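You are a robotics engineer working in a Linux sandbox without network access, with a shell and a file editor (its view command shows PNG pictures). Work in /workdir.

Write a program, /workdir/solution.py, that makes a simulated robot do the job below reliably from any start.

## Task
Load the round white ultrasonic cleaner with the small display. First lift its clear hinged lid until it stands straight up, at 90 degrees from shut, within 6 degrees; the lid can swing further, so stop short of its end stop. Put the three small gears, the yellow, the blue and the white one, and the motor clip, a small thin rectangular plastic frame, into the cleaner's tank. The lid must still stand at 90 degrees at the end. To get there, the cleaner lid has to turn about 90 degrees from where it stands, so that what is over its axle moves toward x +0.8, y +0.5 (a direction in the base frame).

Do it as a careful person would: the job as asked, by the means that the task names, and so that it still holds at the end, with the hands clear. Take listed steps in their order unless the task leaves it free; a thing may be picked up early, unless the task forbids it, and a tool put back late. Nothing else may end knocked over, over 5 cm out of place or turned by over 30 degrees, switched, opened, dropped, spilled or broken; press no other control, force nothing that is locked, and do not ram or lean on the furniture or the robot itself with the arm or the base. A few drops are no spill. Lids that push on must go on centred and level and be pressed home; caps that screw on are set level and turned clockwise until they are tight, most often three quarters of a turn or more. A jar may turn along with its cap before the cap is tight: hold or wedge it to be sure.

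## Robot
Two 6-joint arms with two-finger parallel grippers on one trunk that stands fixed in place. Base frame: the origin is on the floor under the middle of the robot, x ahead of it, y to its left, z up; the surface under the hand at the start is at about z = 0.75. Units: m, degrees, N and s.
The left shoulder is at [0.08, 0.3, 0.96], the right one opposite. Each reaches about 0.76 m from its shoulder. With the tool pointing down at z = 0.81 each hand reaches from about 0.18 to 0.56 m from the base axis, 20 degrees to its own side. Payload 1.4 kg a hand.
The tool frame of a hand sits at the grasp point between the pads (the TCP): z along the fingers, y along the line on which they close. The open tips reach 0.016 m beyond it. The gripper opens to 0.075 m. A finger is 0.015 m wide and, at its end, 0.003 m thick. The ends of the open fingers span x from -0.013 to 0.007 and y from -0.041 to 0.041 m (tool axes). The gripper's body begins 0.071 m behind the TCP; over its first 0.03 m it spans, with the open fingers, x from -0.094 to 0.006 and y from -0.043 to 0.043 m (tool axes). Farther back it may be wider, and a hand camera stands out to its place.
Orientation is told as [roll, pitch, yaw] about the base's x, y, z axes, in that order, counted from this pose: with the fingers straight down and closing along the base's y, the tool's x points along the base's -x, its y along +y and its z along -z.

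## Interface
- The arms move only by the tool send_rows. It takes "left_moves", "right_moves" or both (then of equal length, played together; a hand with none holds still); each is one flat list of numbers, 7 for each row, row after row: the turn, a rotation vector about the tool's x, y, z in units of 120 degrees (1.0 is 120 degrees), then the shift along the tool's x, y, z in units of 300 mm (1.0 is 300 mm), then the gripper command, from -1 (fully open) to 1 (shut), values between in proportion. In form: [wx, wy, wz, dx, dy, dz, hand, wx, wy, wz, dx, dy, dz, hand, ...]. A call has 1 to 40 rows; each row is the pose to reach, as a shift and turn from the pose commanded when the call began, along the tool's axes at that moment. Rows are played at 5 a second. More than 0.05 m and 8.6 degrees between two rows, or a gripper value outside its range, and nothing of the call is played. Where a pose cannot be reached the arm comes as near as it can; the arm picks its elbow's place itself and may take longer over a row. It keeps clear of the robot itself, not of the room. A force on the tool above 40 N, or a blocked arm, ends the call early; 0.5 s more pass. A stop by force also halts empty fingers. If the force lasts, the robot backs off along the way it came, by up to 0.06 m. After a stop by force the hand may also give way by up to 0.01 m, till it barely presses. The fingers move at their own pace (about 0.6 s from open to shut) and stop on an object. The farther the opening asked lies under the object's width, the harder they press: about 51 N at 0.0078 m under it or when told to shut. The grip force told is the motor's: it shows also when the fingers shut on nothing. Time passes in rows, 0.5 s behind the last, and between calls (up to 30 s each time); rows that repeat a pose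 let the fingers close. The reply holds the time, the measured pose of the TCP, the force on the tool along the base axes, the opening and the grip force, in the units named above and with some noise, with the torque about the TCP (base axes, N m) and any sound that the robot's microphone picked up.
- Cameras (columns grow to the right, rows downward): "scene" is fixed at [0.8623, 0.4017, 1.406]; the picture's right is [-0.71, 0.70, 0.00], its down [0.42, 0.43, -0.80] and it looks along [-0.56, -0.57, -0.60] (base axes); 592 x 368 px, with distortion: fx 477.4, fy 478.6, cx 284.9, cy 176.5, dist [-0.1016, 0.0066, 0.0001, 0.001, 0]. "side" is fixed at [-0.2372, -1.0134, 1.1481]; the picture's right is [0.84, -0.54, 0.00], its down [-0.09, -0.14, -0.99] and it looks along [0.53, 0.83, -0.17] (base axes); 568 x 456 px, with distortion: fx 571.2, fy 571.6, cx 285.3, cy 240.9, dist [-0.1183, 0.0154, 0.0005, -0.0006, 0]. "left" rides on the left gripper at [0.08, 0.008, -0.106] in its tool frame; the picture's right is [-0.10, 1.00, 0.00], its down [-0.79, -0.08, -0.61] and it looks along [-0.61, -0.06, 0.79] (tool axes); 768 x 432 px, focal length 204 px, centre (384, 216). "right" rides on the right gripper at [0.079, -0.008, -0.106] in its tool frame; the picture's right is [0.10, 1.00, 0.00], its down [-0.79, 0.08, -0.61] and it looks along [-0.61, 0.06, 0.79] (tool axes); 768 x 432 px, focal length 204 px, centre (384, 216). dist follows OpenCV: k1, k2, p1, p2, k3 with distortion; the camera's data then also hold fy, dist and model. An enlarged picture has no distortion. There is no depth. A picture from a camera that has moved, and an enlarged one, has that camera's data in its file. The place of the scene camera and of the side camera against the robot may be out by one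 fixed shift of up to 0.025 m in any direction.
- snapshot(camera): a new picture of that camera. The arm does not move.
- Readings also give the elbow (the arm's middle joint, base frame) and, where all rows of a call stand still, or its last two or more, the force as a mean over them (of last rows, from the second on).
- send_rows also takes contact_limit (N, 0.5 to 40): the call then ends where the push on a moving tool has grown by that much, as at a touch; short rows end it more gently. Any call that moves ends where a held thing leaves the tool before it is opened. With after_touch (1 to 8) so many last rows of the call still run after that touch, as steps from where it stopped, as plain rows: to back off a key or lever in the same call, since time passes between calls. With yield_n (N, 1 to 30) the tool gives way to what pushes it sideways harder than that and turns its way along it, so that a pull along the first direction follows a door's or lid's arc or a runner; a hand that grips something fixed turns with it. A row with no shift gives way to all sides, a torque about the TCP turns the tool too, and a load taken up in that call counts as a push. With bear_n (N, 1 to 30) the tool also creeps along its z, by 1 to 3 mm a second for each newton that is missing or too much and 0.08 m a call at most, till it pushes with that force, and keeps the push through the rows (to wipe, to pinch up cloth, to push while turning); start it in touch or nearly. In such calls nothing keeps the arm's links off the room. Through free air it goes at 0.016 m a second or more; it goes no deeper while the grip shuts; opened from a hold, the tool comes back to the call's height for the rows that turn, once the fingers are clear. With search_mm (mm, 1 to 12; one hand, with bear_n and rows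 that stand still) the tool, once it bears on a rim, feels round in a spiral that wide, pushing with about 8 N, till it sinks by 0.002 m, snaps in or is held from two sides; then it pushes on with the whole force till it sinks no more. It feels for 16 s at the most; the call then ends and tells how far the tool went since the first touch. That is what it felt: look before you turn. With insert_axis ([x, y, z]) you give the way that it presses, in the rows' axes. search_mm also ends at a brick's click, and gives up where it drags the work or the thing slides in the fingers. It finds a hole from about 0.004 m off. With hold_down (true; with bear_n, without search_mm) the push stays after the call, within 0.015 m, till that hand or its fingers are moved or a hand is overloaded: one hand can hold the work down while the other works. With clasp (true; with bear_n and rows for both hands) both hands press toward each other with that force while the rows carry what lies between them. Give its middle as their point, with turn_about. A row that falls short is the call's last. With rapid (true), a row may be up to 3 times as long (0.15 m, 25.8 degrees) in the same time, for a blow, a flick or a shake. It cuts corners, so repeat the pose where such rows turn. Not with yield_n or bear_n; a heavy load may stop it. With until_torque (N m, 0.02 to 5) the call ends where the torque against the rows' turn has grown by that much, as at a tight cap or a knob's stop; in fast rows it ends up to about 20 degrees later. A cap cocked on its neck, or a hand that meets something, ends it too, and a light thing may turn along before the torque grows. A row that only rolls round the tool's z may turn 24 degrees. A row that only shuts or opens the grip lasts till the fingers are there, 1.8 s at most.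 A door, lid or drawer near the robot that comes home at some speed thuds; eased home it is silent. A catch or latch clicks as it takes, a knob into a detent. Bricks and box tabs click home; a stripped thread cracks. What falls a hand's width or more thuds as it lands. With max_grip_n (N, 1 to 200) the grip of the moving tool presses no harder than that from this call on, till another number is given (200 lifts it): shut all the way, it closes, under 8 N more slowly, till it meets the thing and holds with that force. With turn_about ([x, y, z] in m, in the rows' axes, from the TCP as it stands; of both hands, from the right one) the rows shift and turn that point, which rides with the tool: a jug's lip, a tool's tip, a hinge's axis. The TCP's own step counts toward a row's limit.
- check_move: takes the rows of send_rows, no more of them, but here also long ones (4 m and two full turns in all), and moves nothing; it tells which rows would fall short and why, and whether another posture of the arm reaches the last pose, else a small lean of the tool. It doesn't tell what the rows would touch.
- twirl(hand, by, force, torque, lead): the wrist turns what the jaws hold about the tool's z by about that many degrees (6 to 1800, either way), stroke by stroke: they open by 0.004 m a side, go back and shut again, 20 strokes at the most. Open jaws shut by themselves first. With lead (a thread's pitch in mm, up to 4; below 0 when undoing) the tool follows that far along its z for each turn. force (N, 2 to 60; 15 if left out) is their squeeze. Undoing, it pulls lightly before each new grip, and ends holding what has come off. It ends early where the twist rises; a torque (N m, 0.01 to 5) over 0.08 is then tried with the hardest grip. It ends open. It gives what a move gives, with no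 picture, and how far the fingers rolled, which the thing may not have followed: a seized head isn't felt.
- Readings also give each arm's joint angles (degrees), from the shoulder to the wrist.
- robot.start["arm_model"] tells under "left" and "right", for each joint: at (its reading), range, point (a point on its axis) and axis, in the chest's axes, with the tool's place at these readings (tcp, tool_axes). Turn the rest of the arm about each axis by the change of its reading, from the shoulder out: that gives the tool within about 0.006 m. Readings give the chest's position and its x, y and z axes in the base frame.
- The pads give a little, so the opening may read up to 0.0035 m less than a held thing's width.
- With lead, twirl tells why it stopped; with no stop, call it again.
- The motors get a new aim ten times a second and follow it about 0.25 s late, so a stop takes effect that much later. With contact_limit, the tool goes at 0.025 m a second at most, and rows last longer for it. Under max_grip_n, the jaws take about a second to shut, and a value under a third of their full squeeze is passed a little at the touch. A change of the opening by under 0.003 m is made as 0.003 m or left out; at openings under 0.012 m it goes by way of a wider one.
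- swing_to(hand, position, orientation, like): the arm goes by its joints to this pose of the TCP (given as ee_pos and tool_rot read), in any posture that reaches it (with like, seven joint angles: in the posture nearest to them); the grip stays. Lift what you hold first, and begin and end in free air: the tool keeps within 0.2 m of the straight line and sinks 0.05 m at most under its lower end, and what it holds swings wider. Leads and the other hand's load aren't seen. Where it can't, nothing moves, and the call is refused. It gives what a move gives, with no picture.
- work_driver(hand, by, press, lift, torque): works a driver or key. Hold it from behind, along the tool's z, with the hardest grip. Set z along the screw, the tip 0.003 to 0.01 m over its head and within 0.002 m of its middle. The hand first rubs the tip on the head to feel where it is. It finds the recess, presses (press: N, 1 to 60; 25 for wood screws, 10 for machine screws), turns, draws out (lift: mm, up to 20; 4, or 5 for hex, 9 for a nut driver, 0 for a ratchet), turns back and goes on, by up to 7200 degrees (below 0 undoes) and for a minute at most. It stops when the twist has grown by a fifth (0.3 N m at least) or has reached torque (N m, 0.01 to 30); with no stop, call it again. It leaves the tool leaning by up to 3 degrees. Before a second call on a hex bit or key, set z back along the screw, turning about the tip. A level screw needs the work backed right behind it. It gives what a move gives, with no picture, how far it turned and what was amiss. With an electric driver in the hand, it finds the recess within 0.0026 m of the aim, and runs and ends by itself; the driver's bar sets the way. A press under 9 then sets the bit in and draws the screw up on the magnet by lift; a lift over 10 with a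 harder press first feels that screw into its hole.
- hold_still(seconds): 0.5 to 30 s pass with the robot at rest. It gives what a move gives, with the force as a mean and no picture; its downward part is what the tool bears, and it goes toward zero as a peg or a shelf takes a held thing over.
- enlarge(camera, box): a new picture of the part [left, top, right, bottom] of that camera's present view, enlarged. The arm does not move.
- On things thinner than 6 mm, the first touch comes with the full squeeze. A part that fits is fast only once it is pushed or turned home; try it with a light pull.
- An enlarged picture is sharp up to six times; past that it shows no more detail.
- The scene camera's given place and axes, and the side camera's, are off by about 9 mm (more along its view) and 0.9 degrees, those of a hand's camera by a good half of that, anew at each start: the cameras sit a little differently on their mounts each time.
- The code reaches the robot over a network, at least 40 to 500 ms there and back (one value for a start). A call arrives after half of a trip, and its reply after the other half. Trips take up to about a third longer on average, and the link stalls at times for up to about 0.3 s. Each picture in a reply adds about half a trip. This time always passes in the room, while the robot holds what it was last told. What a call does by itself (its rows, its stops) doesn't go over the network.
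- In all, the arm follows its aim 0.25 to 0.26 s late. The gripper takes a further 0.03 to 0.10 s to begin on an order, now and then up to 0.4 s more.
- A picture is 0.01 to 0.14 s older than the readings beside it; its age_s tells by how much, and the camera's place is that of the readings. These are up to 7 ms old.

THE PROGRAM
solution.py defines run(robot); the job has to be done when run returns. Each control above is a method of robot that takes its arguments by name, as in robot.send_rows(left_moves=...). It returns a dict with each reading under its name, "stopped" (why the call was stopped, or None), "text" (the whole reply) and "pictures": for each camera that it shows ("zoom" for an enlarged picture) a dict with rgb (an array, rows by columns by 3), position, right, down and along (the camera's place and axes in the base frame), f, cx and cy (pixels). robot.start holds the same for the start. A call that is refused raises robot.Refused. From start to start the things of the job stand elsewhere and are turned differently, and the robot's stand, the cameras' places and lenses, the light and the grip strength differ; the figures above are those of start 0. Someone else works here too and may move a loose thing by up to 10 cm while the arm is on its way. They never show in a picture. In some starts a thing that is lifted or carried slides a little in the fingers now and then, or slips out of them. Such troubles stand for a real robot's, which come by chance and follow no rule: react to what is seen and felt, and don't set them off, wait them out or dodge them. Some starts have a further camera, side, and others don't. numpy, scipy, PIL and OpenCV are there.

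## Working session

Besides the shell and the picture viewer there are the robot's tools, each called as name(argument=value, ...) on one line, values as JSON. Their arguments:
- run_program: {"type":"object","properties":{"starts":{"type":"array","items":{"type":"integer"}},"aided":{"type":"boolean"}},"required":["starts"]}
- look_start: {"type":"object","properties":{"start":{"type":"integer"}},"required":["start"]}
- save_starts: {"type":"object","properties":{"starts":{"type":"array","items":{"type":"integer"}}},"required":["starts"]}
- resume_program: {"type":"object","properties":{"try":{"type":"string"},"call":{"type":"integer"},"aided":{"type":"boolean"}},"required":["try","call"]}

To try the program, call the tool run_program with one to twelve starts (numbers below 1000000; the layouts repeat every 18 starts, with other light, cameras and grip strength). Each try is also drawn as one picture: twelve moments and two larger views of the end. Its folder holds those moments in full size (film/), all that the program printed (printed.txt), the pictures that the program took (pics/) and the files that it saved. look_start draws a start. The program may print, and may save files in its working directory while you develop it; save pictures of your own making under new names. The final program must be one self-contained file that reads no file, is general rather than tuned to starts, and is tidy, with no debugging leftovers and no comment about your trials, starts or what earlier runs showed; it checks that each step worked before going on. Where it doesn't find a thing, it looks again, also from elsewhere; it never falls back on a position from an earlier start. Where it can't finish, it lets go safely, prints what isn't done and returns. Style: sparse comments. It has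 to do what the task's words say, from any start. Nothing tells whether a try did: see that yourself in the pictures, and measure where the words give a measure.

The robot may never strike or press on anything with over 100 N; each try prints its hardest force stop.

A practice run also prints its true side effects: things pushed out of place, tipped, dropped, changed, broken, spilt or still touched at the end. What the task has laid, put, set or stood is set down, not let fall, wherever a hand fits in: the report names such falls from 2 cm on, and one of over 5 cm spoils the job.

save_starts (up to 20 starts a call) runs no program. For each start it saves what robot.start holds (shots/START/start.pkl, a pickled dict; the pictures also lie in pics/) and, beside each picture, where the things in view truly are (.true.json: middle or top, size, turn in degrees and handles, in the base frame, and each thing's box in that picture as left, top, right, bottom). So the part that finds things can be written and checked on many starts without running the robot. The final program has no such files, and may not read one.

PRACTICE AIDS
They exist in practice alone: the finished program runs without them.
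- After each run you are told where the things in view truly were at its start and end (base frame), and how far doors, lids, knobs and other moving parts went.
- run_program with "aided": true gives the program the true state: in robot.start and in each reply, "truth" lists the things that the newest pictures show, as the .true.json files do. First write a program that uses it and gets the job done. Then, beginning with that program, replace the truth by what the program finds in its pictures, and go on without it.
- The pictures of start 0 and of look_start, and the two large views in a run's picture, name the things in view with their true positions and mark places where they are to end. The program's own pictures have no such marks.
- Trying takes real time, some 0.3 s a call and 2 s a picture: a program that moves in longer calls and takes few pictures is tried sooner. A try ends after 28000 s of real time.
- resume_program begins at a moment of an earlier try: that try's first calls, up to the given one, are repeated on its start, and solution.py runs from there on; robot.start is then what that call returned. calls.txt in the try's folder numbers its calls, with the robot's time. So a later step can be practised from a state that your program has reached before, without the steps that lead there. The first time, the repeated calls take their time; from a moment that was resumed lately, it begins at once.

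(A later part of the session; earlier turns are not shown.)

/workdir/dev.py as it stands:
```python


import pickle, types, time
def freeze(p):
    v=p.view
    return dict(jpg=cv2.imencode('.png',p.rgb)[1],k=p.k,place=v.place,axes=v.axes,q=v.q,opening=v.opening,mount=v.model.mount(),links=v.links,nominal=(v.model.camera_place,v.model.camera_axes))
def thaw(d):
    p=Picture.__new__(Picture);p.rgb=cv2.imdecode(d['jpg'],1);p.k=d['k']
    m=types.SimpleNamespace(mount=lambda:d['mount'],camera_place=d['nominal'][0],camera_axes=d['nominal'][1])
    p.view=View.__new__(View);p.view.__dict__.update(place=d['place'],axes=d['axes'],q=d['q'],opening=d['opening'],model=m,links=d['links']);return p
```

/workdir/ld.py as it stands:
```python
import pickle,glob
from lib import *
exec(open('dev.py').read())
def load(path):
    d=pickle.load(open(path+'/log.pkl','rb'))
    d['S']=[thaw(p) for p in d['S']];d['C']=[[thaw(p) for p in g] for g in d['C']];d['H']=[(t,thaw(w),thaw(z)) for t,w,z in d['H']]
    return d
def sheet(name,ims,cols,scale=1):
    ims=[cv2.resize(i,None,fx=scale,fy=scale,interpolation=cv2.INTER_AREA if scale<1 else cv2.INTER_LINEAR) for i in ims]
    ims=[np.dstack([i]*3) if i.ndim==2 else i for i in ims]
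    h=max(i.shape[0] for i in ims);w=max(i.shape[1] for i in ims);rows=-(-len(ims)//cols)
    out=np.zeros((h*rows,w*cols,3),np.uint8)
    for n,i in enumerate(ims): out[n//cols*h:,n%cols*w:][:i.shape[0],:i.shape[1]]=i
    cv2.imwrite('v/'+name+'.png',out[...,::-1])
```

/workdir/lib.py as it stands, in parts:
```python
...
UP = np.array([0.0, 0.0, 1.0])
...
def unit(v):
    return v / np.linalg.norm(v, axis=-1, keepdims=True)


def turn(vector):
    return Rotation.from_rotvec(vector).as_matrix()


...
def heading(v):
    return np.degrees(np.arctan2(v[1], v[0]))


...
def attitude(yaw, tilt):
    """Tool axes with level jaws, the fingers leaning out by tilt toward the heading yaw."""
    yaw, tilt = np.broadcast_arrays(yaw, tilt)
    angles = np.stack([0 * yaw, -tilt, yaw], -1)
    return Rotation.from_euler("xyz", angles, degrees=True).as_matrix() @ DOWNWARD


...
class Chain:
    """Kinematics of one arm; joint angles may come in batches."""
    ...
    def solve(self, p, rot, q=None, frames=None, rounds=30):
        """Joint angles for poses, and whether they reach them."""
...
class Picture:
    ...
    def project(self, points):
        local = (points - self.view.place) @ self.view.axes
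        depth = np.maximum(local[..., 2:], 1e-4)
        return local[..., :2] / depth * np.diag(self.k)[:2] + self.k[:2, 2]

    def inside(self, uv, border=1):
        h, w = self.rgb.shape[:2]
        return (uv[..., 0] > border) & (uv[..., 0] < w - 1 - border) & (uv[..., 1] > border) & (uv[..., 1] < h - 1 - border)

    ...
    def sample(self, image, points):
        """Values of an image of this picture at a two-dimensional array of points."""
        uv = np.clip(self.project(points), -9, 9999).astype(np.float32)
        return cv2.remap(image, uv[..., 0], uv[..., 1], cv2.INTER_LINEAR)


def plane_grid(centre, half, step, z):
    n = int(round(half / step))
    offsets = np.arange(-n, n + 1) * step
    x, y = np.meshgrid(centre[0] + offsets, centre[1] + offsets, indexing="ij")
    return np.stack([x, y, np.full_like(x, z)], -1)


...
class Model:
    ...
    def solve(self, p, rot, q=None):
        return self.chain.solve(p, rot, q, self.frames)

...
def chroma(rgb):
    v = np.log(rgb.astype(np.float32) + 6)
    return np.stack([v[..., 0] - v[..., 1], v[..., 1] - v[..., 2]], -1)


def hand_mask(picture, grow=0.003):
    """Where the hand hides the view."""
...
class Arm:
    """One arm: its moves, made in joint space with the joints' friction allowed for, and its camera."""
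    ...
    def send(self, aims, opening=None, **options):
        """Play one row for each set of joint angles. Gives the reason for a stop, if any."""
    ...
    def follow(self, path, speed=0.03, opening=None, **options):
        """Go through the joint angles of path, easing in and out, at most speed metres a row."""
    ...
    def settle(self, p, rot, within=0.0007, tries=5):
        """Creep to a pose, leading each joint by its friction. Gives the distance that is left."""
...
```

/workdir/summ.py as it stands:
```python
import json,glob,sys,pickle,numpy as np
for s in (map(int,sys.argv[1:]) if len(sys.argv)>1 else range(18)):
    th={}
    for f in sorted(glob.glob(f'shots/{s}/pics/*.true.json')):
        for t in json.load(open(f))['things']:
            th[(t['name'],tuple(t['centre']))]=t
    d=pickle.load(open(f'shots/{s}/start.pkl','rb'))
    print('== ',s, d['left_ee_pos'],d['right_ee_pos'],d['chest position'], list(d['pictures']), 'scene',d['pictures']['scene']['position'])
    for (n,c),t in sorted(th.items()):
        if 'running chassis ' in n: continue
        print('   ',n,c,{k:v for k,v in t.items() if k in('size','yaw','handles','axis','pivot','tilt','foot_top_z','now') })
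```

View /workdir/v/a.png

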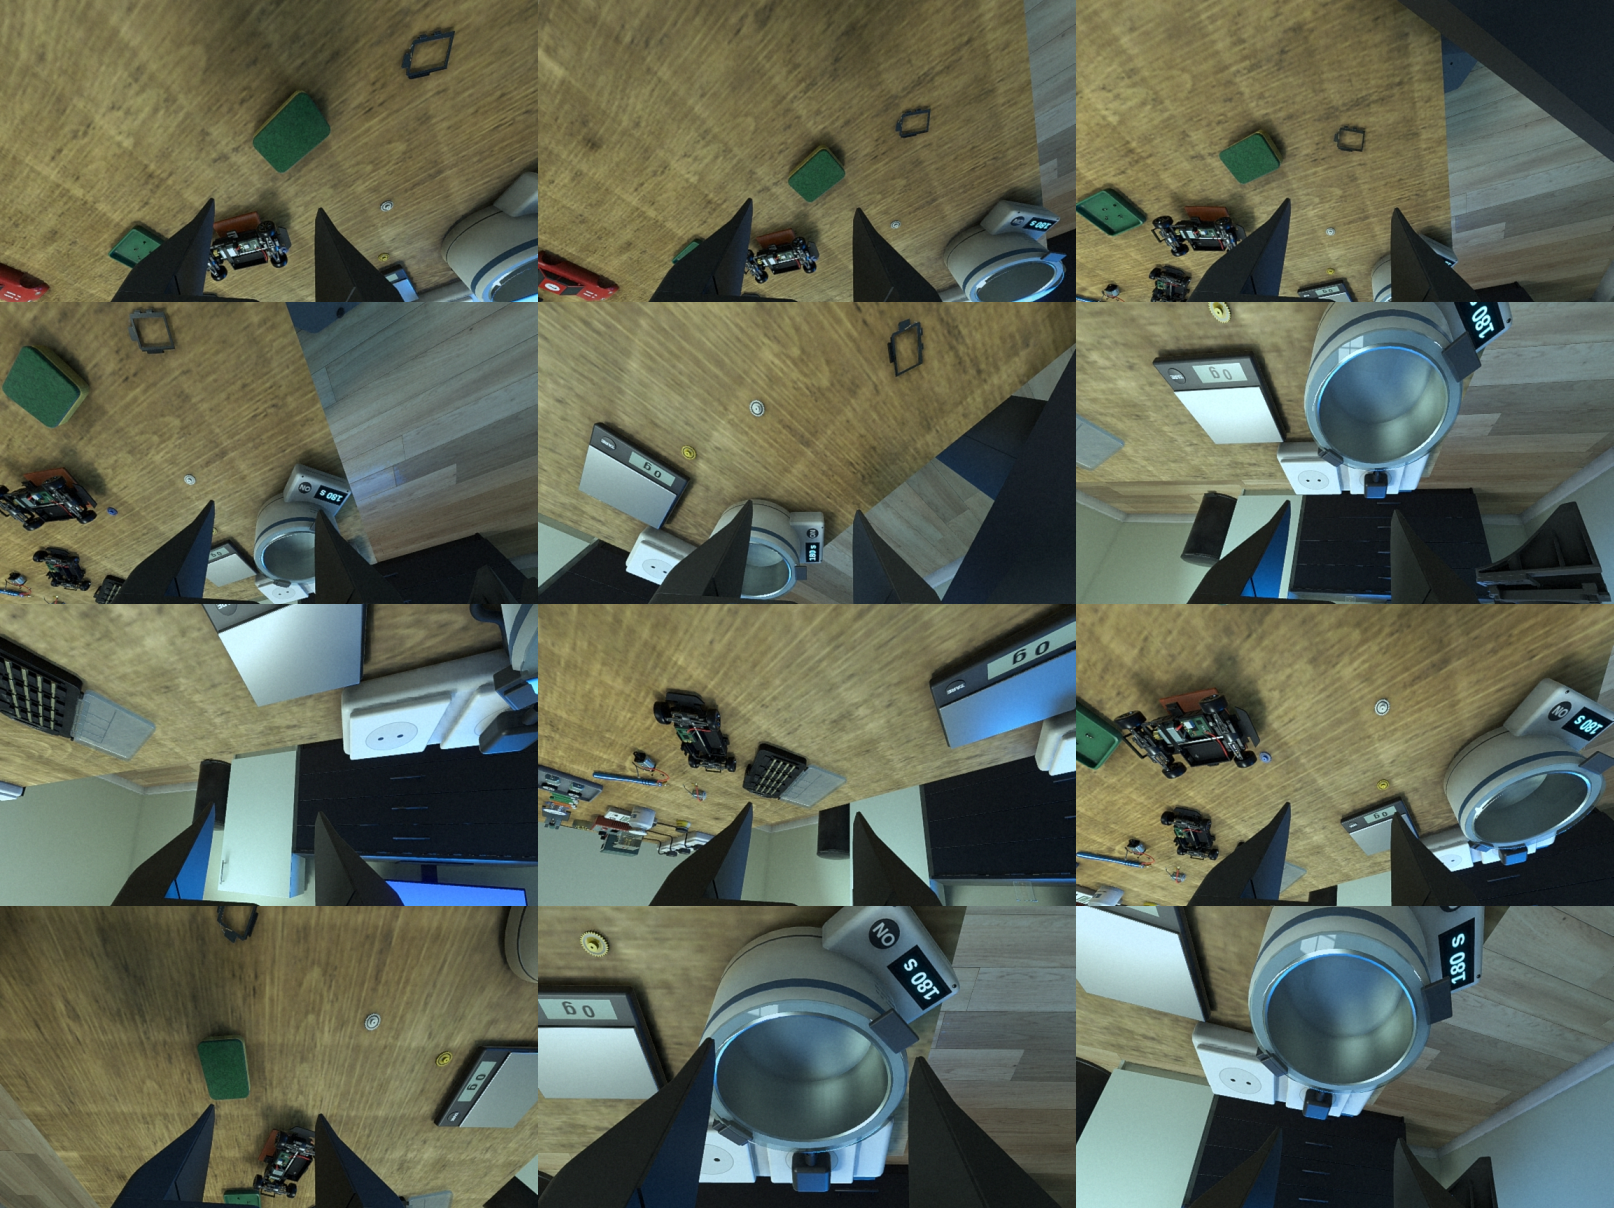

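```bash
cd /workdir; sed -n 30,50p runs/006_start12/calls.txt | cut -c1-400
```

```text
30 50.8 s send_rows
31 52.2 s send_rows
32 52.4 s enlarge
33 53.7 s enlarge
34 56.2 s send_rows
35 56.4 s enlarge
36 57.9 s enlarge
37 60.9 s send_rows
38 62.3 s send_rows
39 63.8 s send_rows
40 65.2 s send_rows
41 66.7 s send_rows
42 68.1 s send_rows
43 68.2 s enlarge
44 69.6 s enlarge
45 73.0 s send_rows
46 74.4 s send_rows
47 75.8 s send_rows
48 77.3 s send_rows
49 78.8 s send_rows
50 80.3 s send_rows
```

```bash
cd /workdir; cat > ex4.py <<'E'
def run(robot):
    a=Arm(robot,'right');L=[];rng=np.random.default_rng(1)
    def log(tag): L.append((tag,a.aim.copy(),a.q.copy(),a.reply['clock'],a.reply['right_ft_force']))
    for p,yaw,tilt in(([.45,-.2,.90],10,0),([.66,-.2,.88],10,40)):
        q,ok=a.model.solve(p,attitude(yaw,tilt),a.q);a.follow([q]);log('go')
        for k in range(3): a.send(np.tile(a.aim,(3,1)));log('hold')
        for j in (0,1,2,3):
            for d in [.25]*7+[-.25]*14+[.25]*7:
                aim=a.aim.copy();aim[j]+=np.radians(d);a.send(np.array([aim,aim]));log('j%d'%j)
        for k in range(12):
            tgt=np.array(p)+rng.normal(0,.012,3);qq=a.model.solve(tgt,attitude(yaw,tilt),a.q)[0]
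            a.follow([qq],.01);log('f');L.append(('want',qq,qq,0,0))
            for n in range(3): a.settle(tgt,attitude(yaw,tilt),0.0003,1);log('s')
    pickle.dump(L,open('log.pkl','wb'))
E
cat lib.py dev.py ex4.py > solution.py; python mock.py 0; rm -f log.pkl
```

```text
(no output)
```

run_program(starts=[12])

```text
start 12: the program ran to its end; ended at 388 s after 325 calls; force stops 0; side effects: none; picture: runs/007_start12/film.png
truly, at the start (base frame, m): cleaner lid middle [0.49, 0.003, 0.842], turned to -0.0 degrees (shut 0.0, open 105.0); spur gear middle [0.629, -0.261, 0.753], turned 53.0 degrees; ultrasonic cleaner middle [0.483, -0.014, 0.794], turned -23.0 degrees; spur gear middle [0.532, -0.144, 0.753], turned 23.0 degrees; spur gear middle [0.746, -0.22, 0.753], turned 1.0 degrees; motor clip middle [0.437, -0.202, 0.753], turned 82.0 degrees; sponge middle [0.407, -0.315, 0.762]; running chassis front left wheel middle [0.515, -0.327, 0.79], turned to 0.0 degrees (shut 0.0, open 360.0); car power switch middle [0.538, -0.35, 0.8], slid to 0.0 (shut 0.0, open 0.008); running chassis middle [0.562, -0.357, 0.791], turned 25.0 degrees; running chassis front right wheel middle [0.569, -0.302, 0.79], turned to 0.0 degrees (shut 0.0, open 360.0); running chassis drive gear middle [0.573, -0.377, 0.791], turned to 0.0 degrees (shut 0.0, open 360.0); pit stand middle [0.562, -0.357, 0.765], turned 25.0 degrees; running chassis rear left wheel middle [0.555, -0.412, 0.79], turned to 0.0 degrees (shut 0.0, open 360.0); running chassis rear right wheel middle [0.609, -0.387, 0.79], turned to 0.0 degrees (shut 0.0, open 360.0); cleaner start button middle [0.48, -0.084, 0.786], slid to -0.0 (shut 0.0, open 0.002)
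truly, at the end (base frame, m): cleaner lid middle [0.49, 0.003, 0.842], turned to -0.0 degrees (shut 0.0, open 105.0); spur gear middle [0.629, -0.261, 0.753], turned 53.0 degrees; ultrasonic cleaner middle [0.483, -0.014, 0.794], turned -23.0 degrees; spur gear middle [0.532, -0.144, 0.753], turned 23.0 degrees; spur gear middle [0.746, -0.22, 0.753], turned 1.0 degrees; motor clip middle [0.437, -0.202, 0.753], turned 82.0 degrees; scale tare button middle [0.668, -0.14, 0.765], slid to -0.0 (shut 0.0, open 0.002); pocket scale middle [0.67, -0.086, 0.759], turned -45.0 degrees; running chassis front right wheel middle [0.569, -0.302, 0.79], turned to 0.0 degrees (shut 0.0, open 360.0); running chassis middle [0.562, -0.357, 0.791], turned 25.0 degrees; car power switch middle [0.538, -0.35, 0.8], slid to 0.0 (shut 0.0, open 0.008); running chassis front left wheel middle [0.515, -0.327, 0.79], turned to 0.0 degrees (shut 0.0, open 360.0); running chassis rear right wheel middle [0.609, -0.387, 0.79], turned to 0.0 degrees (shut 0.0, open 360.0); cleaner start button middle [0.48, -0.084, 0.786], slid to -0.0 (shut 0.0, open 0.002); running chassis drive gear middle [0.573, -0.377, 0.791], turned to 0.0 degrees (shut 0.0, open 360.0); size one-point-seven hex bit middle [0.831, -0.293, 0.767], turned 68.0 degrees
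truly, parts that move: cleaner lid turns from 0 (shut) to 105 (open) degrees: -0 at the start, -0 to -0 on the way, -0 at the end; running chassis front left wheel turns from 0 (shut) to 360 (open) degrees: 0 at the start, 0 to 0 on the way, 0 at the end; car power switch slides from 0 (shut) to 8 (open) mm: 0 at the start, 0 to 0 on the way, 0 at the end; running chassis front right wheel turns from 0 (shut) to 360 (open) degrees: 0 at the start, 0 to 0 on the way, 0 at the end; running chassis drive gear turns from 0 (shut) to 360 (open) degrees: 0 at the start, 0 to 0 on the way, 0 at the end; running chassis rear left wheel turns from 0 (shut) to 360 (open) degrees: 0 at the start, 0 to 0 on the way, 0 at the end; running chassis rear right wheel turns from 0 (shut) to 360 (open) degrees: 0 at the start, 0 to 0 on the way, 0 at the end; cleaner start button slides from 0 (shut) to 2 (open) mm: -0 at the start, -0 to -0 on the way, -0 at the end
```

```bash
cd /workdir; python -c "
import pickle,numpy as np
np.set_printoptions(precision=2,suppress=True,linewidth=200)
L=pickle.load(open('runs/007_start12/log.pkl','rb'))
n=len(L)//2
for half in (L[:n],L[n:]):
  q0=half[0][2]
  for t,a,q,c,f in half[:4]: print(t,np.degrees(a-q),np.degrees(q-q0))
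  for j in range(4):
    R=[(a,q) for t,a,q,c,f in half if t=='j%d'%j]
    print('j',j,'aim',np.array([np.degrees(a[j]-q0[j]) for a,q in R]));print('    q  ',np.array([np.degrees(q[j]-q0[j]) for a,q in R]))
  for i,(t,a,q,c,f) in enumerate(half):
    if t=='want' and i<140:
      for k in (-1,1,2,3): print(half[i+k][0],'aim-want',np.degrees(half[i+k][1]-a),'q-want',np.degrees(half[i+k][2]-a))
      print()
"
```

```text
go [ 0.21  0.68 -0.55  0.28 -0.04  0.03] [0. 0. 0. 0. 0. 0.]
hold [ 0.21  0.68 -0.55  0.28 -0.04  0.03] [0. 0. 0. 0. 0. 0.]
hold [ 0.19  0.68 -0.55  0.28 -0.06  0.03] [ 0.02 -0.   -0.    0.    0.01  0.  ]
hold [ 0.17  0.65 -0.49  0.26 -0.06  0.07] [ 0.04  0.03 -0.06  0.02  0.02 -0.04]
j 0 aim [ 0.46  0.71  0.96  1.21  1.46  1.71  1.96  1.71  1.46  1.21  0.96  0.71  0.46  0.21 -0.04 -0.29 -0.54 -0.79 -1.04 -1.29 -1.54 -1.29 -1.04 -0.79 -0.54 -0.29 -0.04  0.21]
    q   [ 0.29  0.48  0.77  1.07  1.3   1.48  1.82  1.72  1.61  1.49  1.26  0.96  0.75  0.46  0.21  0.02 -0.37 -0.62 -0.8  -1.05 -1.25 -1.18 -1.06 -0.96 -0.73 -0.56 -0.3  -0.05]
j 1 aim [ 0.93  1.18  1.43  1.68  1.93  2.18  2.43  2.18  1.93  1.68  1.43  1.18  0.93  0.68  0.43  0.18 -0.07 -0.32 -0.57 -0.82 -1.07 -0.82 -0.57 -0.32 -0.07  0.18  0.43  0.68]
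    q   [ 0.48  0.5   0.49  1.07  1.08  1.49  1.49  1.51  1.59  1.57  1.57  1.47  1.48  1.4   1.39  0.81  0.9   0.38  0.4  -0.12 -0.09 -0.11 -0.19 -0.11 -0.15 -0.08 -0.11 -0.12]
j 2 aim [-0.3  -0.05  0.2   0.45  0.7   0.95  1.2   0.95  0.7   0.45  0.2  -0.05 -0.3  -0.55 -0.8  -1.05 -1.3  -1.55 -1.8  -2.05 -2.3  -2.05 -1.8  -1.55 -1.3  -1.05 -0.8  -0.55]
    q   [-0.46 -0.17 -0.04  0.14  0.3   0.39  1.02  0.84  0.83  0.72  0.23  0.32 -0.08 -0.17 -0.49 -0.84 -0.96 -1.6  -1.57 -1.8  -2.11 -1.99 -1.96 -1.51 -1.48 -1.04 -0.97 -0.72]
j 3 aim [ 0.53  0.78  1.03  1.28  1.53  1.78  2.03  1.78  1.53  1.28  1.03  0.78  0.53  0.28  0.03 -0.22 -0.47 -0.72 -0.97 -1.22 -1.47 -1.22 -0.97 -0.72 -0.47 -0.22  0.03  0.28]
    q   [ 0.29  0.55  0.51  1.13  1.17  1.81  1.78  1.78  1.37  1.37  0.92  0.94  0.27  0.34  0.02  0.04 -0.4  -0.36 -0.81 -1.26 -1.22 -1.28 -0.74 -0.82 -0.29 -0.41  0.13  0.12]
f aim-want [ 0.18  0.62 -0.45  0.22  0.35  0.2 ] q-want [-0.01  0.41 -0.58  0.08  0.2  -0.12]
s aim-want [ 0.19 -0.45  0.3  -0.17 -0.26  0.31] q-want [ 0.13  0.09  0.34 -0.51 -0.19  0.05]
s aim-want [-0.13 -0.53 -0.32  0.29  0.26  0.31] q-want [-0.04  0.18 -0.06  0.1   0.09  0.37]
s aim-want [ 0.14 -0.69  0.35 -0.16 -0.27 -0.12] q-want [ 0.09  0.05  0.04 -0.18 -0.    0.08]

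f aim-want [ 0.18 -0.62  0.45 -0.22 -0.26  0.2 ] q-want [ 0.07  0.1   0.23 -0.18 -0.01 -0.03]
s aim-want [-0.14 -0.71 -0.34  0.16 -0.26  0.2 ] q-want [-0.06  0.14  0.12 -0.02 -0.01  0.25]
s aim-want [ 0.14 -0.83 -0.45  0.18 -0.26 -0.13] q-want [ 0.05 -0.11 -0.31  0.12 -0.03  0.06]
s aim-want [-0.14  0.49  0.32 -0.16  0.28 -0.13] q-want [-0.17  0.2   0.   -0.09 -0.01 -0.  ]

f aim-want [-0.18  0.62 -0.45  0.22  0.3  -0.2 ] q-want [ 0.11 -0.02  0.05 -0.04  0.3   0.34]
s aim-want [-0.18  0.62 -0.45  0.22  0.3  -0.2 ] q-want [ 0.11 -0.02  0.05 -0.04  0.3   0.34]
s aim-want [-0.18  0.62 -0.45  0.22  0.3  -0.2 ] q-want [ 0.11 -0.02  0.05 -0.04  0.3   0.34]
s aim-want [-0.18  0.62 -0.45  0.22  0.3  -0.2 ] q-want [ 0.11 -0.02  0.05 -0.04  0.3   0.34]

f aim-want [-0.18  0.62 -0.45  0.22 -0.35 -0.2 ] q-want [ 0.13  0.33 -0.59  0.35 -0.01  0.33]
s aim-want [-0.3  -0.46  0.3  -0.14 -0.35 -0.49] q-want [-0.07  0.03  0.21 -0.25 -0.11 -0.27]
s aim-want [ 0.14 -0.49 -0.34  0.15  0.27  0.13] q-want [ 0.14  0.06  0.24 -0.23  0.09  0.13]
s aim-want [-0.13 -0.55 -0.55  0.35 -0.27 -0.15] q-want [ 0.09  0.05  0.21 -0.17  0.    0.1 ]

f aim-want [-0.16 -0.62  0.45 -0.22 -0.29 -0.2 ] q-want [-0.    0.25  0.12  0.01 -0.01  0.01]
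s aim-want [-0.16 -0.84 -0.35 -0.22 -0.29 -0.2 ] q-want [-0.03  0.11 -0.08 -0.14 -0.    0.  ]
s aim-want [ 0.14 -0.94  0.35  0.17 -0.29 -0.2 ] q-want [ 0.12 -0.42  0.43 -0.21  0.01  0.02]
s aim-want [-0.13  0.45 -0.32  0.35 -0.29 -0.2 ] q-want [-0.05 -0.3   0.25  0.21 -0.22  0.04]

go [-0.31  0.29  0.12 -0.51 -0.25 -0.46] [0. 0. 0. 0. 0. 0.]
hold [-0.31  0.29  0.13 -0.5  -0.25 -0.46] [-0.   -0.   -0.01 -0.   -0.   -0.  ]
hold [-0.3   0.29  0.14 -0.5  -0.25 -0.46] [-0.01  0.   -0.02 -0.01 -0.   -0.  ]
hold [-0.3   0.27  0.17 -0.5  -0.25 -0.46] [-0.01  0.03 -0.05 -0.   -0.   -0.  ]
j 0 aim [-0.06  0.19  0.44  0.69  0.94  1.19  1.44  1.19  0.94  0.69  0.44  0.19 -0.06 -0.31 -0.56 -0.81 -1.06 -1.31 -1.56 -1.81 -2.06 -1.81 -1.56 -1.31 -1.06 -0.81 -0.56 -0.31]
    q   [ 0.05  0.22  0.34  0.52  0.75  1.01  1.26  1.14  1.02  0.9   0.67  0.4   0.28 -0.01 -0.25 -0.48 -0.67 -0.98 -1.16 -1.44 -1.71 -1.7  -1.51 -1.4  -1.25 -0.93 -0.81 -0.46]
j 1 aim [ 0.54  0.79  1.04  1.29  1.54  1.79  2.04  1.79  1.54  1.29  1.04  0.79  0.54  0.29  0.04 -0.21 -0.46 -0.71 -0.96 -1.21 -1.46 -1.21 -0.96 -0.71 -0.46 -0.21  0.04  0.29]
    q   [ 0.07  0.05  0.34  0.29  0.77  1.15  1.04  1.08  1.18  1.02  1.09  0.96  1.05  0.97  1.    1.04  0.61  0.65  0.31 -0.02 -0.23 -0.18 -0.17 -0.21 -0.15 -0.28 -0.3  -0.17]
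j 2 aim [ 0.37  0.62  0.87  1.12  1.37  1.62  1.87  1.62  1.37  1.12  0.87  0.62  0.37  0.12 -0.13 -0.38 -0.63 -0.88 -1.13 -1.38 -1.63 -1.38 -1.13 -0.88 -0.63 -0.38 -0.13  0.12]
    q   [ 0.2   1.06  0.89  0.99  1.1   1.56  1.48  1.29  1.38  1.01  0.72  0.57  0.37  0.16 -0.02 -0.31 -0.59 -1.49 -1.56 -1.31 -1.74 -1.24 -1.35 -0.84 -0.96 -0.5  -0.52 -0.02]
j 3 aim [-0.26 -0.01  0.24  0.49  0.74  0.99  1.24  0.99  0.74  0.49  0.24 -0.01 -0.26 -0.51 -0.76 -1.01 -1.26 -1.51 -1.76 -2.01 -2.26 -2.01 -1.76 -1.51 -1.26 -1.01 -0.76 -0.51]
    q   [-0.8  -0.07  0.12  0.42  0.91  0.84  1.17  1.35  1.4   0.67  0.78 -0.15 -0.08 -0.6  -0.58 -0.38 -1.22 -1.21 -1.59 -1.4  -2.39 -2.61 -1.9  -2.01 -1.21 -1.29 -0.82 -0.84]
f aim-want [-0.18 -0.62  0.45 -0.22 -0.35 -0.2 ] q-want [ 0.12  0.62 -0.35  0.34  0.11  0.35]
s aim-want [-0.29 -1.18  0.76 -0.52 -0.45 -0.52] q-want [ 0.07 -0.02  0.64 -0.5   0.1  -0.09]
s aim-want [-0.35  0.49 -0.29  0.12 -0.54 -0.52] q-want [-0.06  0.06  0.02  0.21 -0.19 -0.46]
s aim-want [ 0.14 -0.49 -0.36 -0.15  0.26  0.11] q-want [ 0.09  0.06 -0.37  0.01 -0.04 -0.08]

f aim-want [ 0.18  0.62 -0.45  0.05  0.35  0.2 ] q-want [-0.13 -0.39  0.61 -0.25 -0.19 -0.11]
s aim-want [ 0.3   0.97 -0.99  0.27  0.52  0.2 ] q-want [-0.01  0.03  0.06 -0.22 -0.18 -0.05]
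s aim-want [ 0.31 -0.49 -1.05  0.46  0.68  0.2 ] q-want [ 0.13  0.17 -1.41  0.37  0.35  0.01]
s aim-want [-0.13 -0.66  0.25 -0.14 -0.24  0.2 ] q-want [-0.05 -0.08  0.17 -0.34  0.08  0.06]

f aim-want [ 0.18 -0.62 -0.45  0.22  0.21  0.2 ] q-want [-0.14  0.63 -0.36  0.09 -0.14  0.06]
s aim-want [ 0.31 -1.16  0.28 -0.14  0.33  0.2 ] q-want [ 0.13 -0.17 -0.07 -0.15  0.08  0.06]
s aim-want [-0.13  0.5   0.31  0.18 -0.27  0.2 ] q-want [-0.08 -0.17  0.55 -0.03 -0.13  0.09]
s aim-want [ 0.14  0.68 -0.34  0.24  0.27  0.2 ] q-want [ 0.    0.06  0.07  0.09 -0.14  0.08]

f aim-want [ 0.18  0.62 -0.45  0.18  0.35  0.2 ] q-want [-0.13  0.06 -0.3   0.25 -0.41 -0.12]
s aim-want [ 0.3  -0.49  0.33 -0.15  0.71  0.31] q-want [ 0.1   0.    0.06 -0.26  0.37  0.07]
s aim-want [-0.13 -0.49 -0.35  0.15 -0.24  0.31] q-want [-0.02  0.16 -0.47  0.26  0.11  0.27]
s aim-want [ 0.14 -0.63  0.31 -0.15 -0.34 -0.13] q-want [ 0.08  0.03 -0.26  0.19  0.01  0.06]

f aim-want [ 0.18  0.62 -0.45  0.22  0.35  0.2 ] q-want [-0.07  0.31 -0.62  0.29 -0.26 -0.19]
s aim-want [ 0.24 -0.45  0.27 -0.13  0.58  0.37] q-want [ 0.12  0.13 -0.32  0.09  0.43  0.23]
s aim-want [-0.13 -0.56  0.53 -0.19 -0.24 -0.14] q-want [-0.05 -0.01 -0.06  0.16  0.14  0.03]
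s aim-want [ 0.14  0.51  0.56 -0.32 -0.36 -0.14] q-want [ 0.11  0.01  0.76 -0.75 -0.26  0.01]
```

```bash
cd /workdir; python summ.py 2 | cut -c1-300; python -c "
from ld import *
ims=[]
for n in (0,1,2,5,7,12,14,16):
  d=load('runs/006_start%d'%n)
  for t,w,z in d['H']:
    g=plane_grid(t['centre'],.04,.0004,.753);ims.append(z.sample(z.rgb,g))
sheet('a',ims,8,1)"
```

```text
==  2 [0.3991, 0.3016, 0.8855] [0.3973, -0.3009, 0.8848] [0.0, 0.0001, 0.9599] ['scene', 'right', 'left', 'side'] scene [ 0.04   -0.0111  1.4579]
    cleaner lid (0.482, 0.053, 0.842) {'handles': [[0.412, 0.057, 0.841]], 'axis': [0.06, 1.0, 0.0], 'pivot': [0.551, 0.049, 0.841], 'now': -0.0}
    motor clip (0.292, -0.169, 0.753) {'size': [0.032, 0.041, 0.006], 'yaw': 18.0, 'tilt': 0, 'foot_top_z': [0.75, 0.756]}
    pit stand (0.527, -0.322, 0.765) {'size': [0.07, 0.07, 0.03], 'yaw': 25.0, 'tilt': 0, 'foot_top_z': [0.75, 0.78]}
    running chassis (0.527, -0.321, 0.791) {'size': [0.07, 0.139, 0.021], 'yaw': 25.0, 'tilt': 0, 'foot_top_z': [0.78, 0.801]}
    sponge (0.371, -0.279, 0.762) {}
    spur gear (0.45, -0.127, 0.753) {'size': [0.016, 0.016, 0.007], 'yaw': -55.0, 'tilt': 0, 'foot_top_z': [0.75, 0.757]}
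    spur gear (0.549, -0.083, 0.753) {'size': [0.018, 0.018, 0.007], 'yaw': 107.0, 'tilt': 0, 'foot_top_z': [0.75, 0.757]}
    spur gear (0.551, -0.254, 0.753) {'size': [0.015, 0.015, 0.007], 'yaw': -43.0, 'tilt': 0, 'foot_top_z': [0.75, 0.757]}
    ultrasonic cleaner (0.465, 0.054, 0.794) {'size': [0.132, 0.167, 0.088], 'yaw': -93.0, 'tilt': 0, 'foot_top_z': [0.75, 0.838]}
    ultrasonic cleaner cord (0.557, 0.097, 0.775) {}
    ultrasonic cleaner plug (0.583, 0.159, 0.793) {'size': [0.036, 0.04, 0.043], 'yaw': -45.0, 'tilt': 0, 'foot_top_z': [0.772, 0.815]}
```

View /workdir/v/a.png

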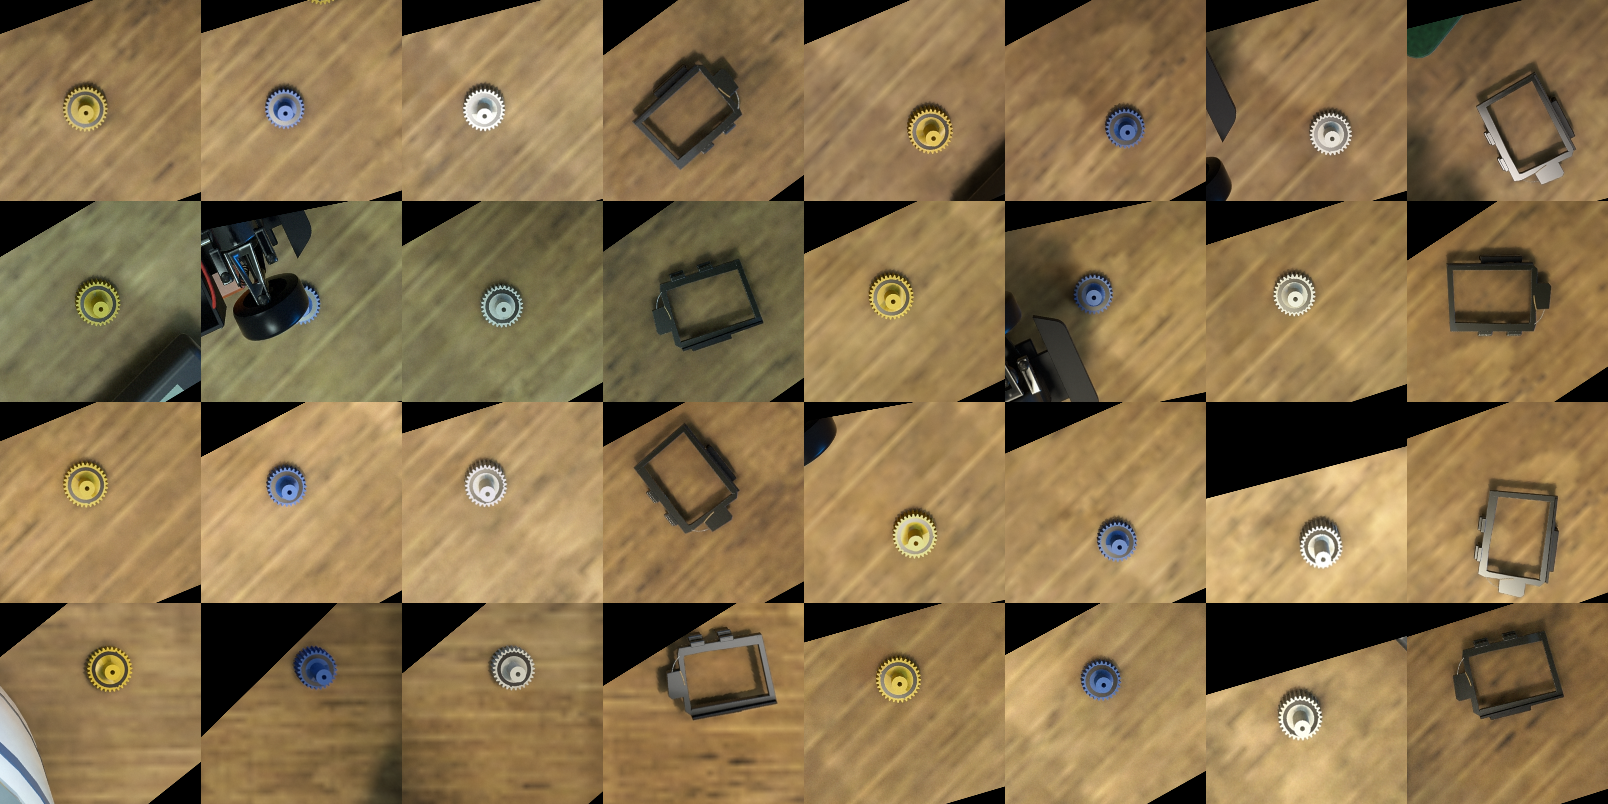

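```bash
cd /workdir; python -c "
from ld import *
np.set_printoptions(precision=2,suppress=True,linewidth=220)
ims=[]
for n in (0,1,2,5,7,12,14,16):
  d=load('runs/006_start%d'%n);out=[]
  c=np.mean([t['centre'] for t,w,z in d['H']],0)
  for p in d['S']+[w for t,w,z in d['H']]:
    g=plane_grid(c,.12,.002,.75);ok=p.inside(p.project(g))&(p.sample(hand_mask(p),g)==0)
    v=p.sample(cv2.GaussianBlur(p.rgb,(0,0),1.5),g)[ok]
    if len(v)>500: out.append(np.r_[np.median(chroma(v),0),np.median(v[:,1])])
  print(n);print(np.array(out).T)
  ims+=[d['S'][i].rgb for i in (1,3,8)]+[d['C'][0][1].rgb]
sheet('a',ims,4,.52)"
```

```text
0
[[  0.19   0.19   0.18   0.19   0.19   0.18   0.18   0.18   0.18   0.17   0.18]
 [  0.36   0.35   0.33   0.36   0.36   0.36   0.35   0.37   0.37   0.34   0.34]
 [130.   116.   140.   147.   140.   138.   128.   122.   125.   145.   135.  ]]
1
[[  0.22   0.21   0.21   0.22   0.21   0.19   0.21   0.21   0.21   0.21   0.21   0.21   0.22]
 [  0.36   0.36   0.35   0.37   0.36   0.3    0.35   0.36   0.35   0.36   0.36   0.36   0.37]
 [108.   102.   121.   115.   126.   126.   120.   115.   120.   108.   111.   117.   116.  ]]
2
[[  0.04   0.04   0.03   0.04   0.04  -0.01   0.03   0.03   0.02   0.03   0.04   0.04]
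 [  0.33   0.33   0.32   0.34   0.35   0.26   0.33   0.33   0.31   0.33   0.34   0.33]
 [106.   103.   127.   119.   127.   137.   131.   112.   120.   122.   117.   121.  ]]
5
[[  0.21   0.2    0.19   0.2    0.2    0.2    0.19   0.2    0.2    0.19   0.2 ]
 [  0.44   0.44   0.43   0.45   0.45   0.44   0.43   0.44   0.44   0.43   0.44]
 [120.   129.   130.   133.   127.   137.   136.   129.   126.   123.   123.  ]]
7
[[  0.2    0.2    0.2    0.2    0.2    0.18   0.2    0.2    0.2    0.2    0.2    0.2    0.21]
 [  0.37   0.39   0.38   0.39   0.39   0.33   0.36   0.39   0.38   0.39   0.37   0.35   0.4 ]
 [126.   114.   135.   134.   148.   144.   141.   137.   135.   133.   139.   138.   141.  ]]
12
[[  0.19   0.19   0.19   0.2    0.19   0.18   0.03   0.19   0.19   0.19   0.19   0.2    0.19]
 [  0.4    0.4    0.38   0.42   0.38   0.35   0.09   0.38   0.39   0.39   0.39   0.4    0.39]
 [139.   143.   151.   143.   138.   148.   157.   154.   150.   133.   144.   136.   143.  ]]
14
[[  0.09   0.19  -0.02   0.22   0.19   0.22   0.22   0.24   0.19  -0.03   0.21   0.22   0.21   0.23]
 [  0.17   0.38   0.01   0.44   0.38   0.44   0.44   0.45   0.38   0.     0.41   0.44   0.42   0.44]
 [116.   118.   121.   117.   112.   115.   126.   111.   116.   121.   110.   114.   110.   115.  ]]
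16
[[  0.2    0.2    0.19   0.2    0.19   0.09   0.18   0.2    0.19   0.2    0.19   0.2 ]
 [  0.42   0.42   0.4    0.43   0.39   0.25   0.37   0.41   0.4    0.42   0.41   0.42]
 [126.   129.   130.   136.   138.   131.   131.   139.   141.   131.   135.   131.  ]]
```

View /workdir/v/a.png

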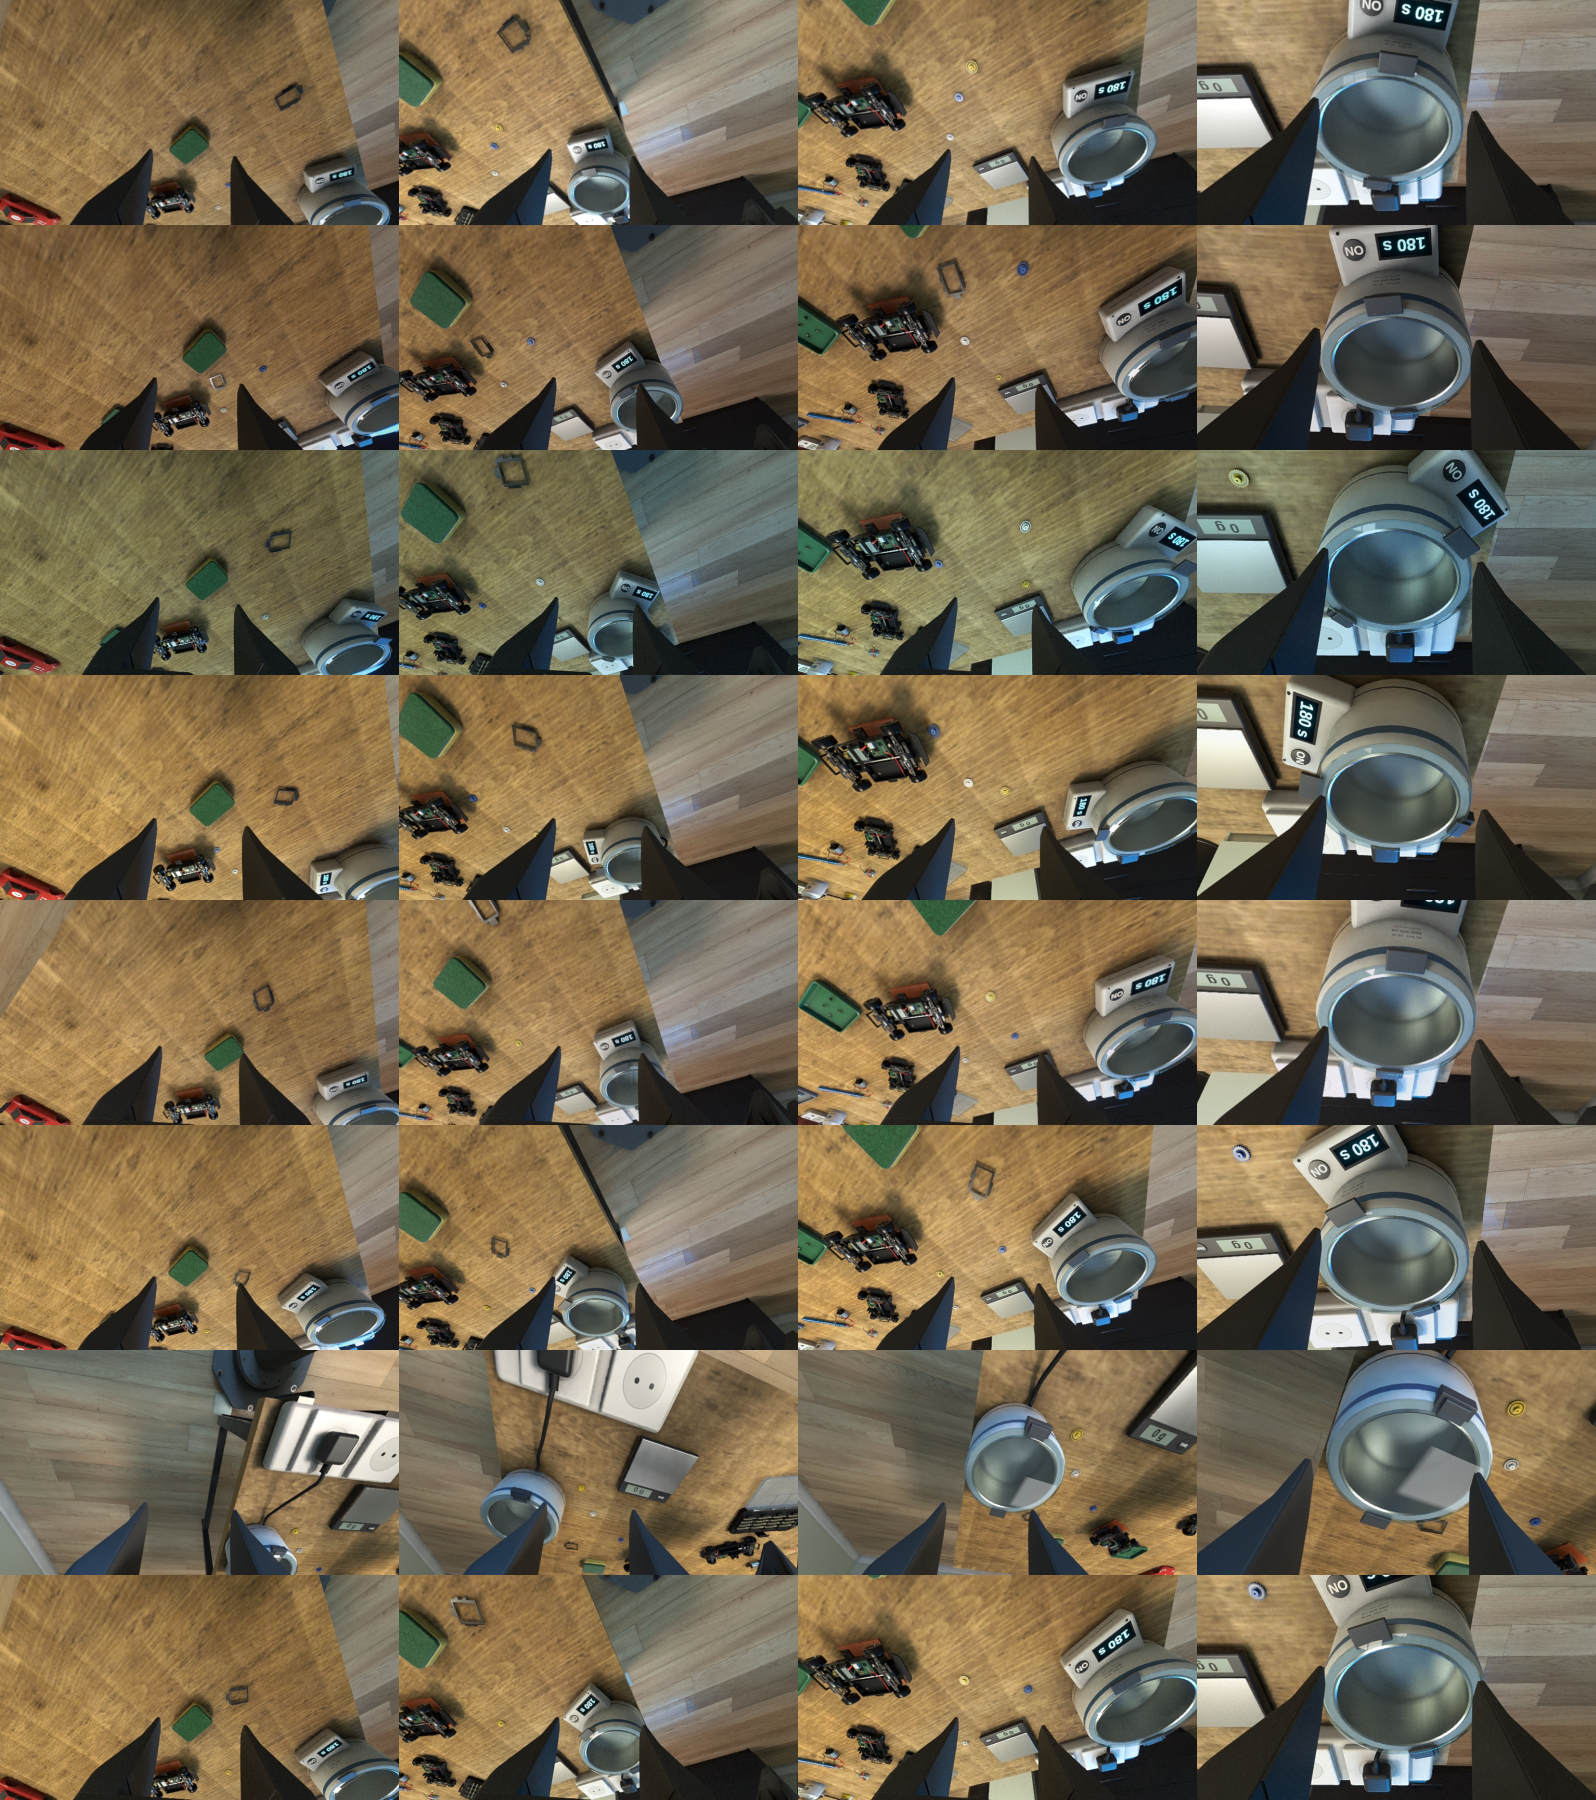

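```bash
cd /workdir; cat summ.py; cat > an7.py <<'E'
import pickle,json,glob
from lib import *
def things(n):
    T={}
    for f in glob.glob(f'shots/{n}/pics/*.true.json'):
        for t in json.load(open(f))['things']: T[t['name'],t.get('size',[0])[0]]=t
    return T
if __name__=='__main__':
  for n in range(18):
    s=pickle.load(open(f'shots/{n}/start.pkl','rb'));T=things(n)
    if ('cleaner lid',0) not in T: print(n,'none');continue
    l=T['cleaner lid',0];piv=np.array(l['pivot']);u=unit((np.array(l['handles'][0])-piv)*[1,1,0]);h=np.cross(UP,u)
    out=[]
    for side in('right','left'):
        c=Chain(s['arm_model'][side],np.array(s['chest position']),np.eye(3));row=[]
        for th in(0,30,60,90):
            tab=piv+.14*(np.cos(np.radians(th))*u+np.sin(np.radians(th))*UP)
            tilt,lean,tw,flip=[g.ravel() for g in np.meshgrid(np.arange(-20,61,10),np.arange(-30,31,5),[0],[0,180])]
            R=attitude(heading(-u)+flip+tw,tilt)@turn(np.radians(lean)[:,None]*[1,0,0])
            q,ok=c.solve(tab-R[:,:,2]*.011,R)
            if ok.any():
                k=np.lexsort((np.abs(tilt-20),np.abs(lean),~ok))[0];row.append('%3d/%3d/%d'%(lean[k],tilt[k],flip[k]//180))
            else: row.append('   none  ')
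        out.append(' '.join(row))
    print('%2d'%n,piv[:2],'%5d'%heading(u),' | '.join(out))
E
python an7.py
```

```text
import json,glob,sys,pickle,numpy as np
for s in (map(int,sys.argv[1:]) if len(sys.argv)>1 else range(18)):
    th={}
    for f in sorted(glob.glob(f'shots/{s}/pics/*.true.json')):
        for t in json.load(open(f))['things']:
            th[(t['name'],tuple(t['centre']))]=t
    d=pickle.load(open(f'shots/{s}/start.pkl','rb'))
    print('== ',s, d['left_ee_pos'],d['right_ee_pos'],d['chest position'], list(d['pictures']), 'scene',d['pictures']['scene']['position'])
    for (n,c),t in sorted(th.items()):
        if 'running chassis ' in n: continue
        print('   ',n,c,{k:v for k,v in t.items() if k in('size','yaw','handles','axis','pivot','tilt','foot_top_z','now') })
 0 [0.557 0.064]  -147   0/ 20/0   0/ 20/0   0/ 30/0   0/ 50/0 |   0/ 20/0   0/ 20/0   0/ 40/0   0/ 50/0
 1 [0.488 0.137]  -124   0/ 20/0   0/ 20/0   0/ 30/0   0/ 50/0 |   0/ 20/0   0/ 20/0  -5/ 20/1   5/ 20/0
 2 [0.551 0.049]   176   0/ 20/0   0/ 20/0   0/ 40/0   0/ 50/0 |   0/ 20/0   0/ 20/0   0/ 20/0   0/ 40/0
 3 [0.492 0.06 ]  -147   0/ 20/0   0/ 20/0   0/ 20/0   0/ 40/0 |   0/ 20/0   0/ 20/0   0/ 30/0   0/ 40/0
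 4 [0.532 0.127]  -126   0/ 20/0   0/ 20/0   0/ 40/0   0/ 50/0 |   0/ 20/0  -5/ 20/1   5/ 40/0   5/ 40/0
 5 [0.464 0.144]   -64  10/ 20/0  10/ 50/0  10/ 60/0  10/ 60/0 |   0/ 20/1   0/ 20/1   0/ 20/1   0/ 20/1
 6 [0.543 0.023]   172   0/ 20/0   0/ 20/0   0/ 30/0   0/ 50/0 |   0/ 20/0   0/ 20/0   0/ 20/0   0/ 40/0
 7 [0.54  0.126]  -138   0/ 20/0   0/ 20/0   0/ 40/0   0/ 50/0 |   0/ 20/0   0/ 20/0   0/ 30/0   0/ 40/0
 8 [0.485 0.08 ]  -119   0/ 20/0   0/ 20/0   0/ 20/0   0/ 40/0 |   0/ 20/1   0/ 20/1   5/-20/0 -10/ 20/1
 9 [0.496 0.046]  -126   0/ 20/0   0/ 20/0   0/ 20/0   0/ 40/0 |   0/ 20/1  -5/ 20/1 -10/ 20/1  10/ 40/0
10 [0.518 0.045]  -171   0/ 20/0   0/ 20/0   0/ 30/0   0/ 40/0 |   0/ 20/0   0/ 20/0   0/ 20/0   0/ 30/0
11 [0.516 0.169]  -123   0/ 20/0   0/ 20/0   0/ 40/0   0/ 60/0 |   0/ 20/0   0/ 20/0   5/ 20/0   0/ 50/0
12 [0.516 0.066]  -112   0/ 20/0   0/ 20/0   0/ 30/0   0/ 40/0 |   0/ 30/1   0/ 50/1  -5/ 60/1 -15/ 20/1
13 [0.5   0.124]  -126   0/ 20/0   0/ 20/0   0/ 30/0   0/ 50/0 |   0/ 20/0   0/ 20/0   5/ 20/0   5/ 30/0
14 [ 0.443 -0.129]    -2   0/ 20/1   0/ 20/1   0/ 20/1   0/ 20/1 |   0/ 60/1   0/ 60/1   0/ 60/1   0/ 50/1
15 [0.462 0.098]  -130   0/ 20/0   0/ 20/0   0/ 20/0   0/ 40/0 |   0/ 20/0   0/ 20/0  -5/ 20/1   0/ 50/0
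16 [0.508 0.09 ]  -117   0/ 20/0   0/ 20/0   0/ 30/0   0/ 50/0 |   0/ 20/1   0/ 50/1 -10/ 20/1 -15/ 20/1
17 [0.503 0.032]  -132   0/ 20/0   0/ 20/0   0/ 20/0   0/ 40/0 |   0/ 20/1  -5/ 20/1  10/ 30/0  10/ 40/0
```

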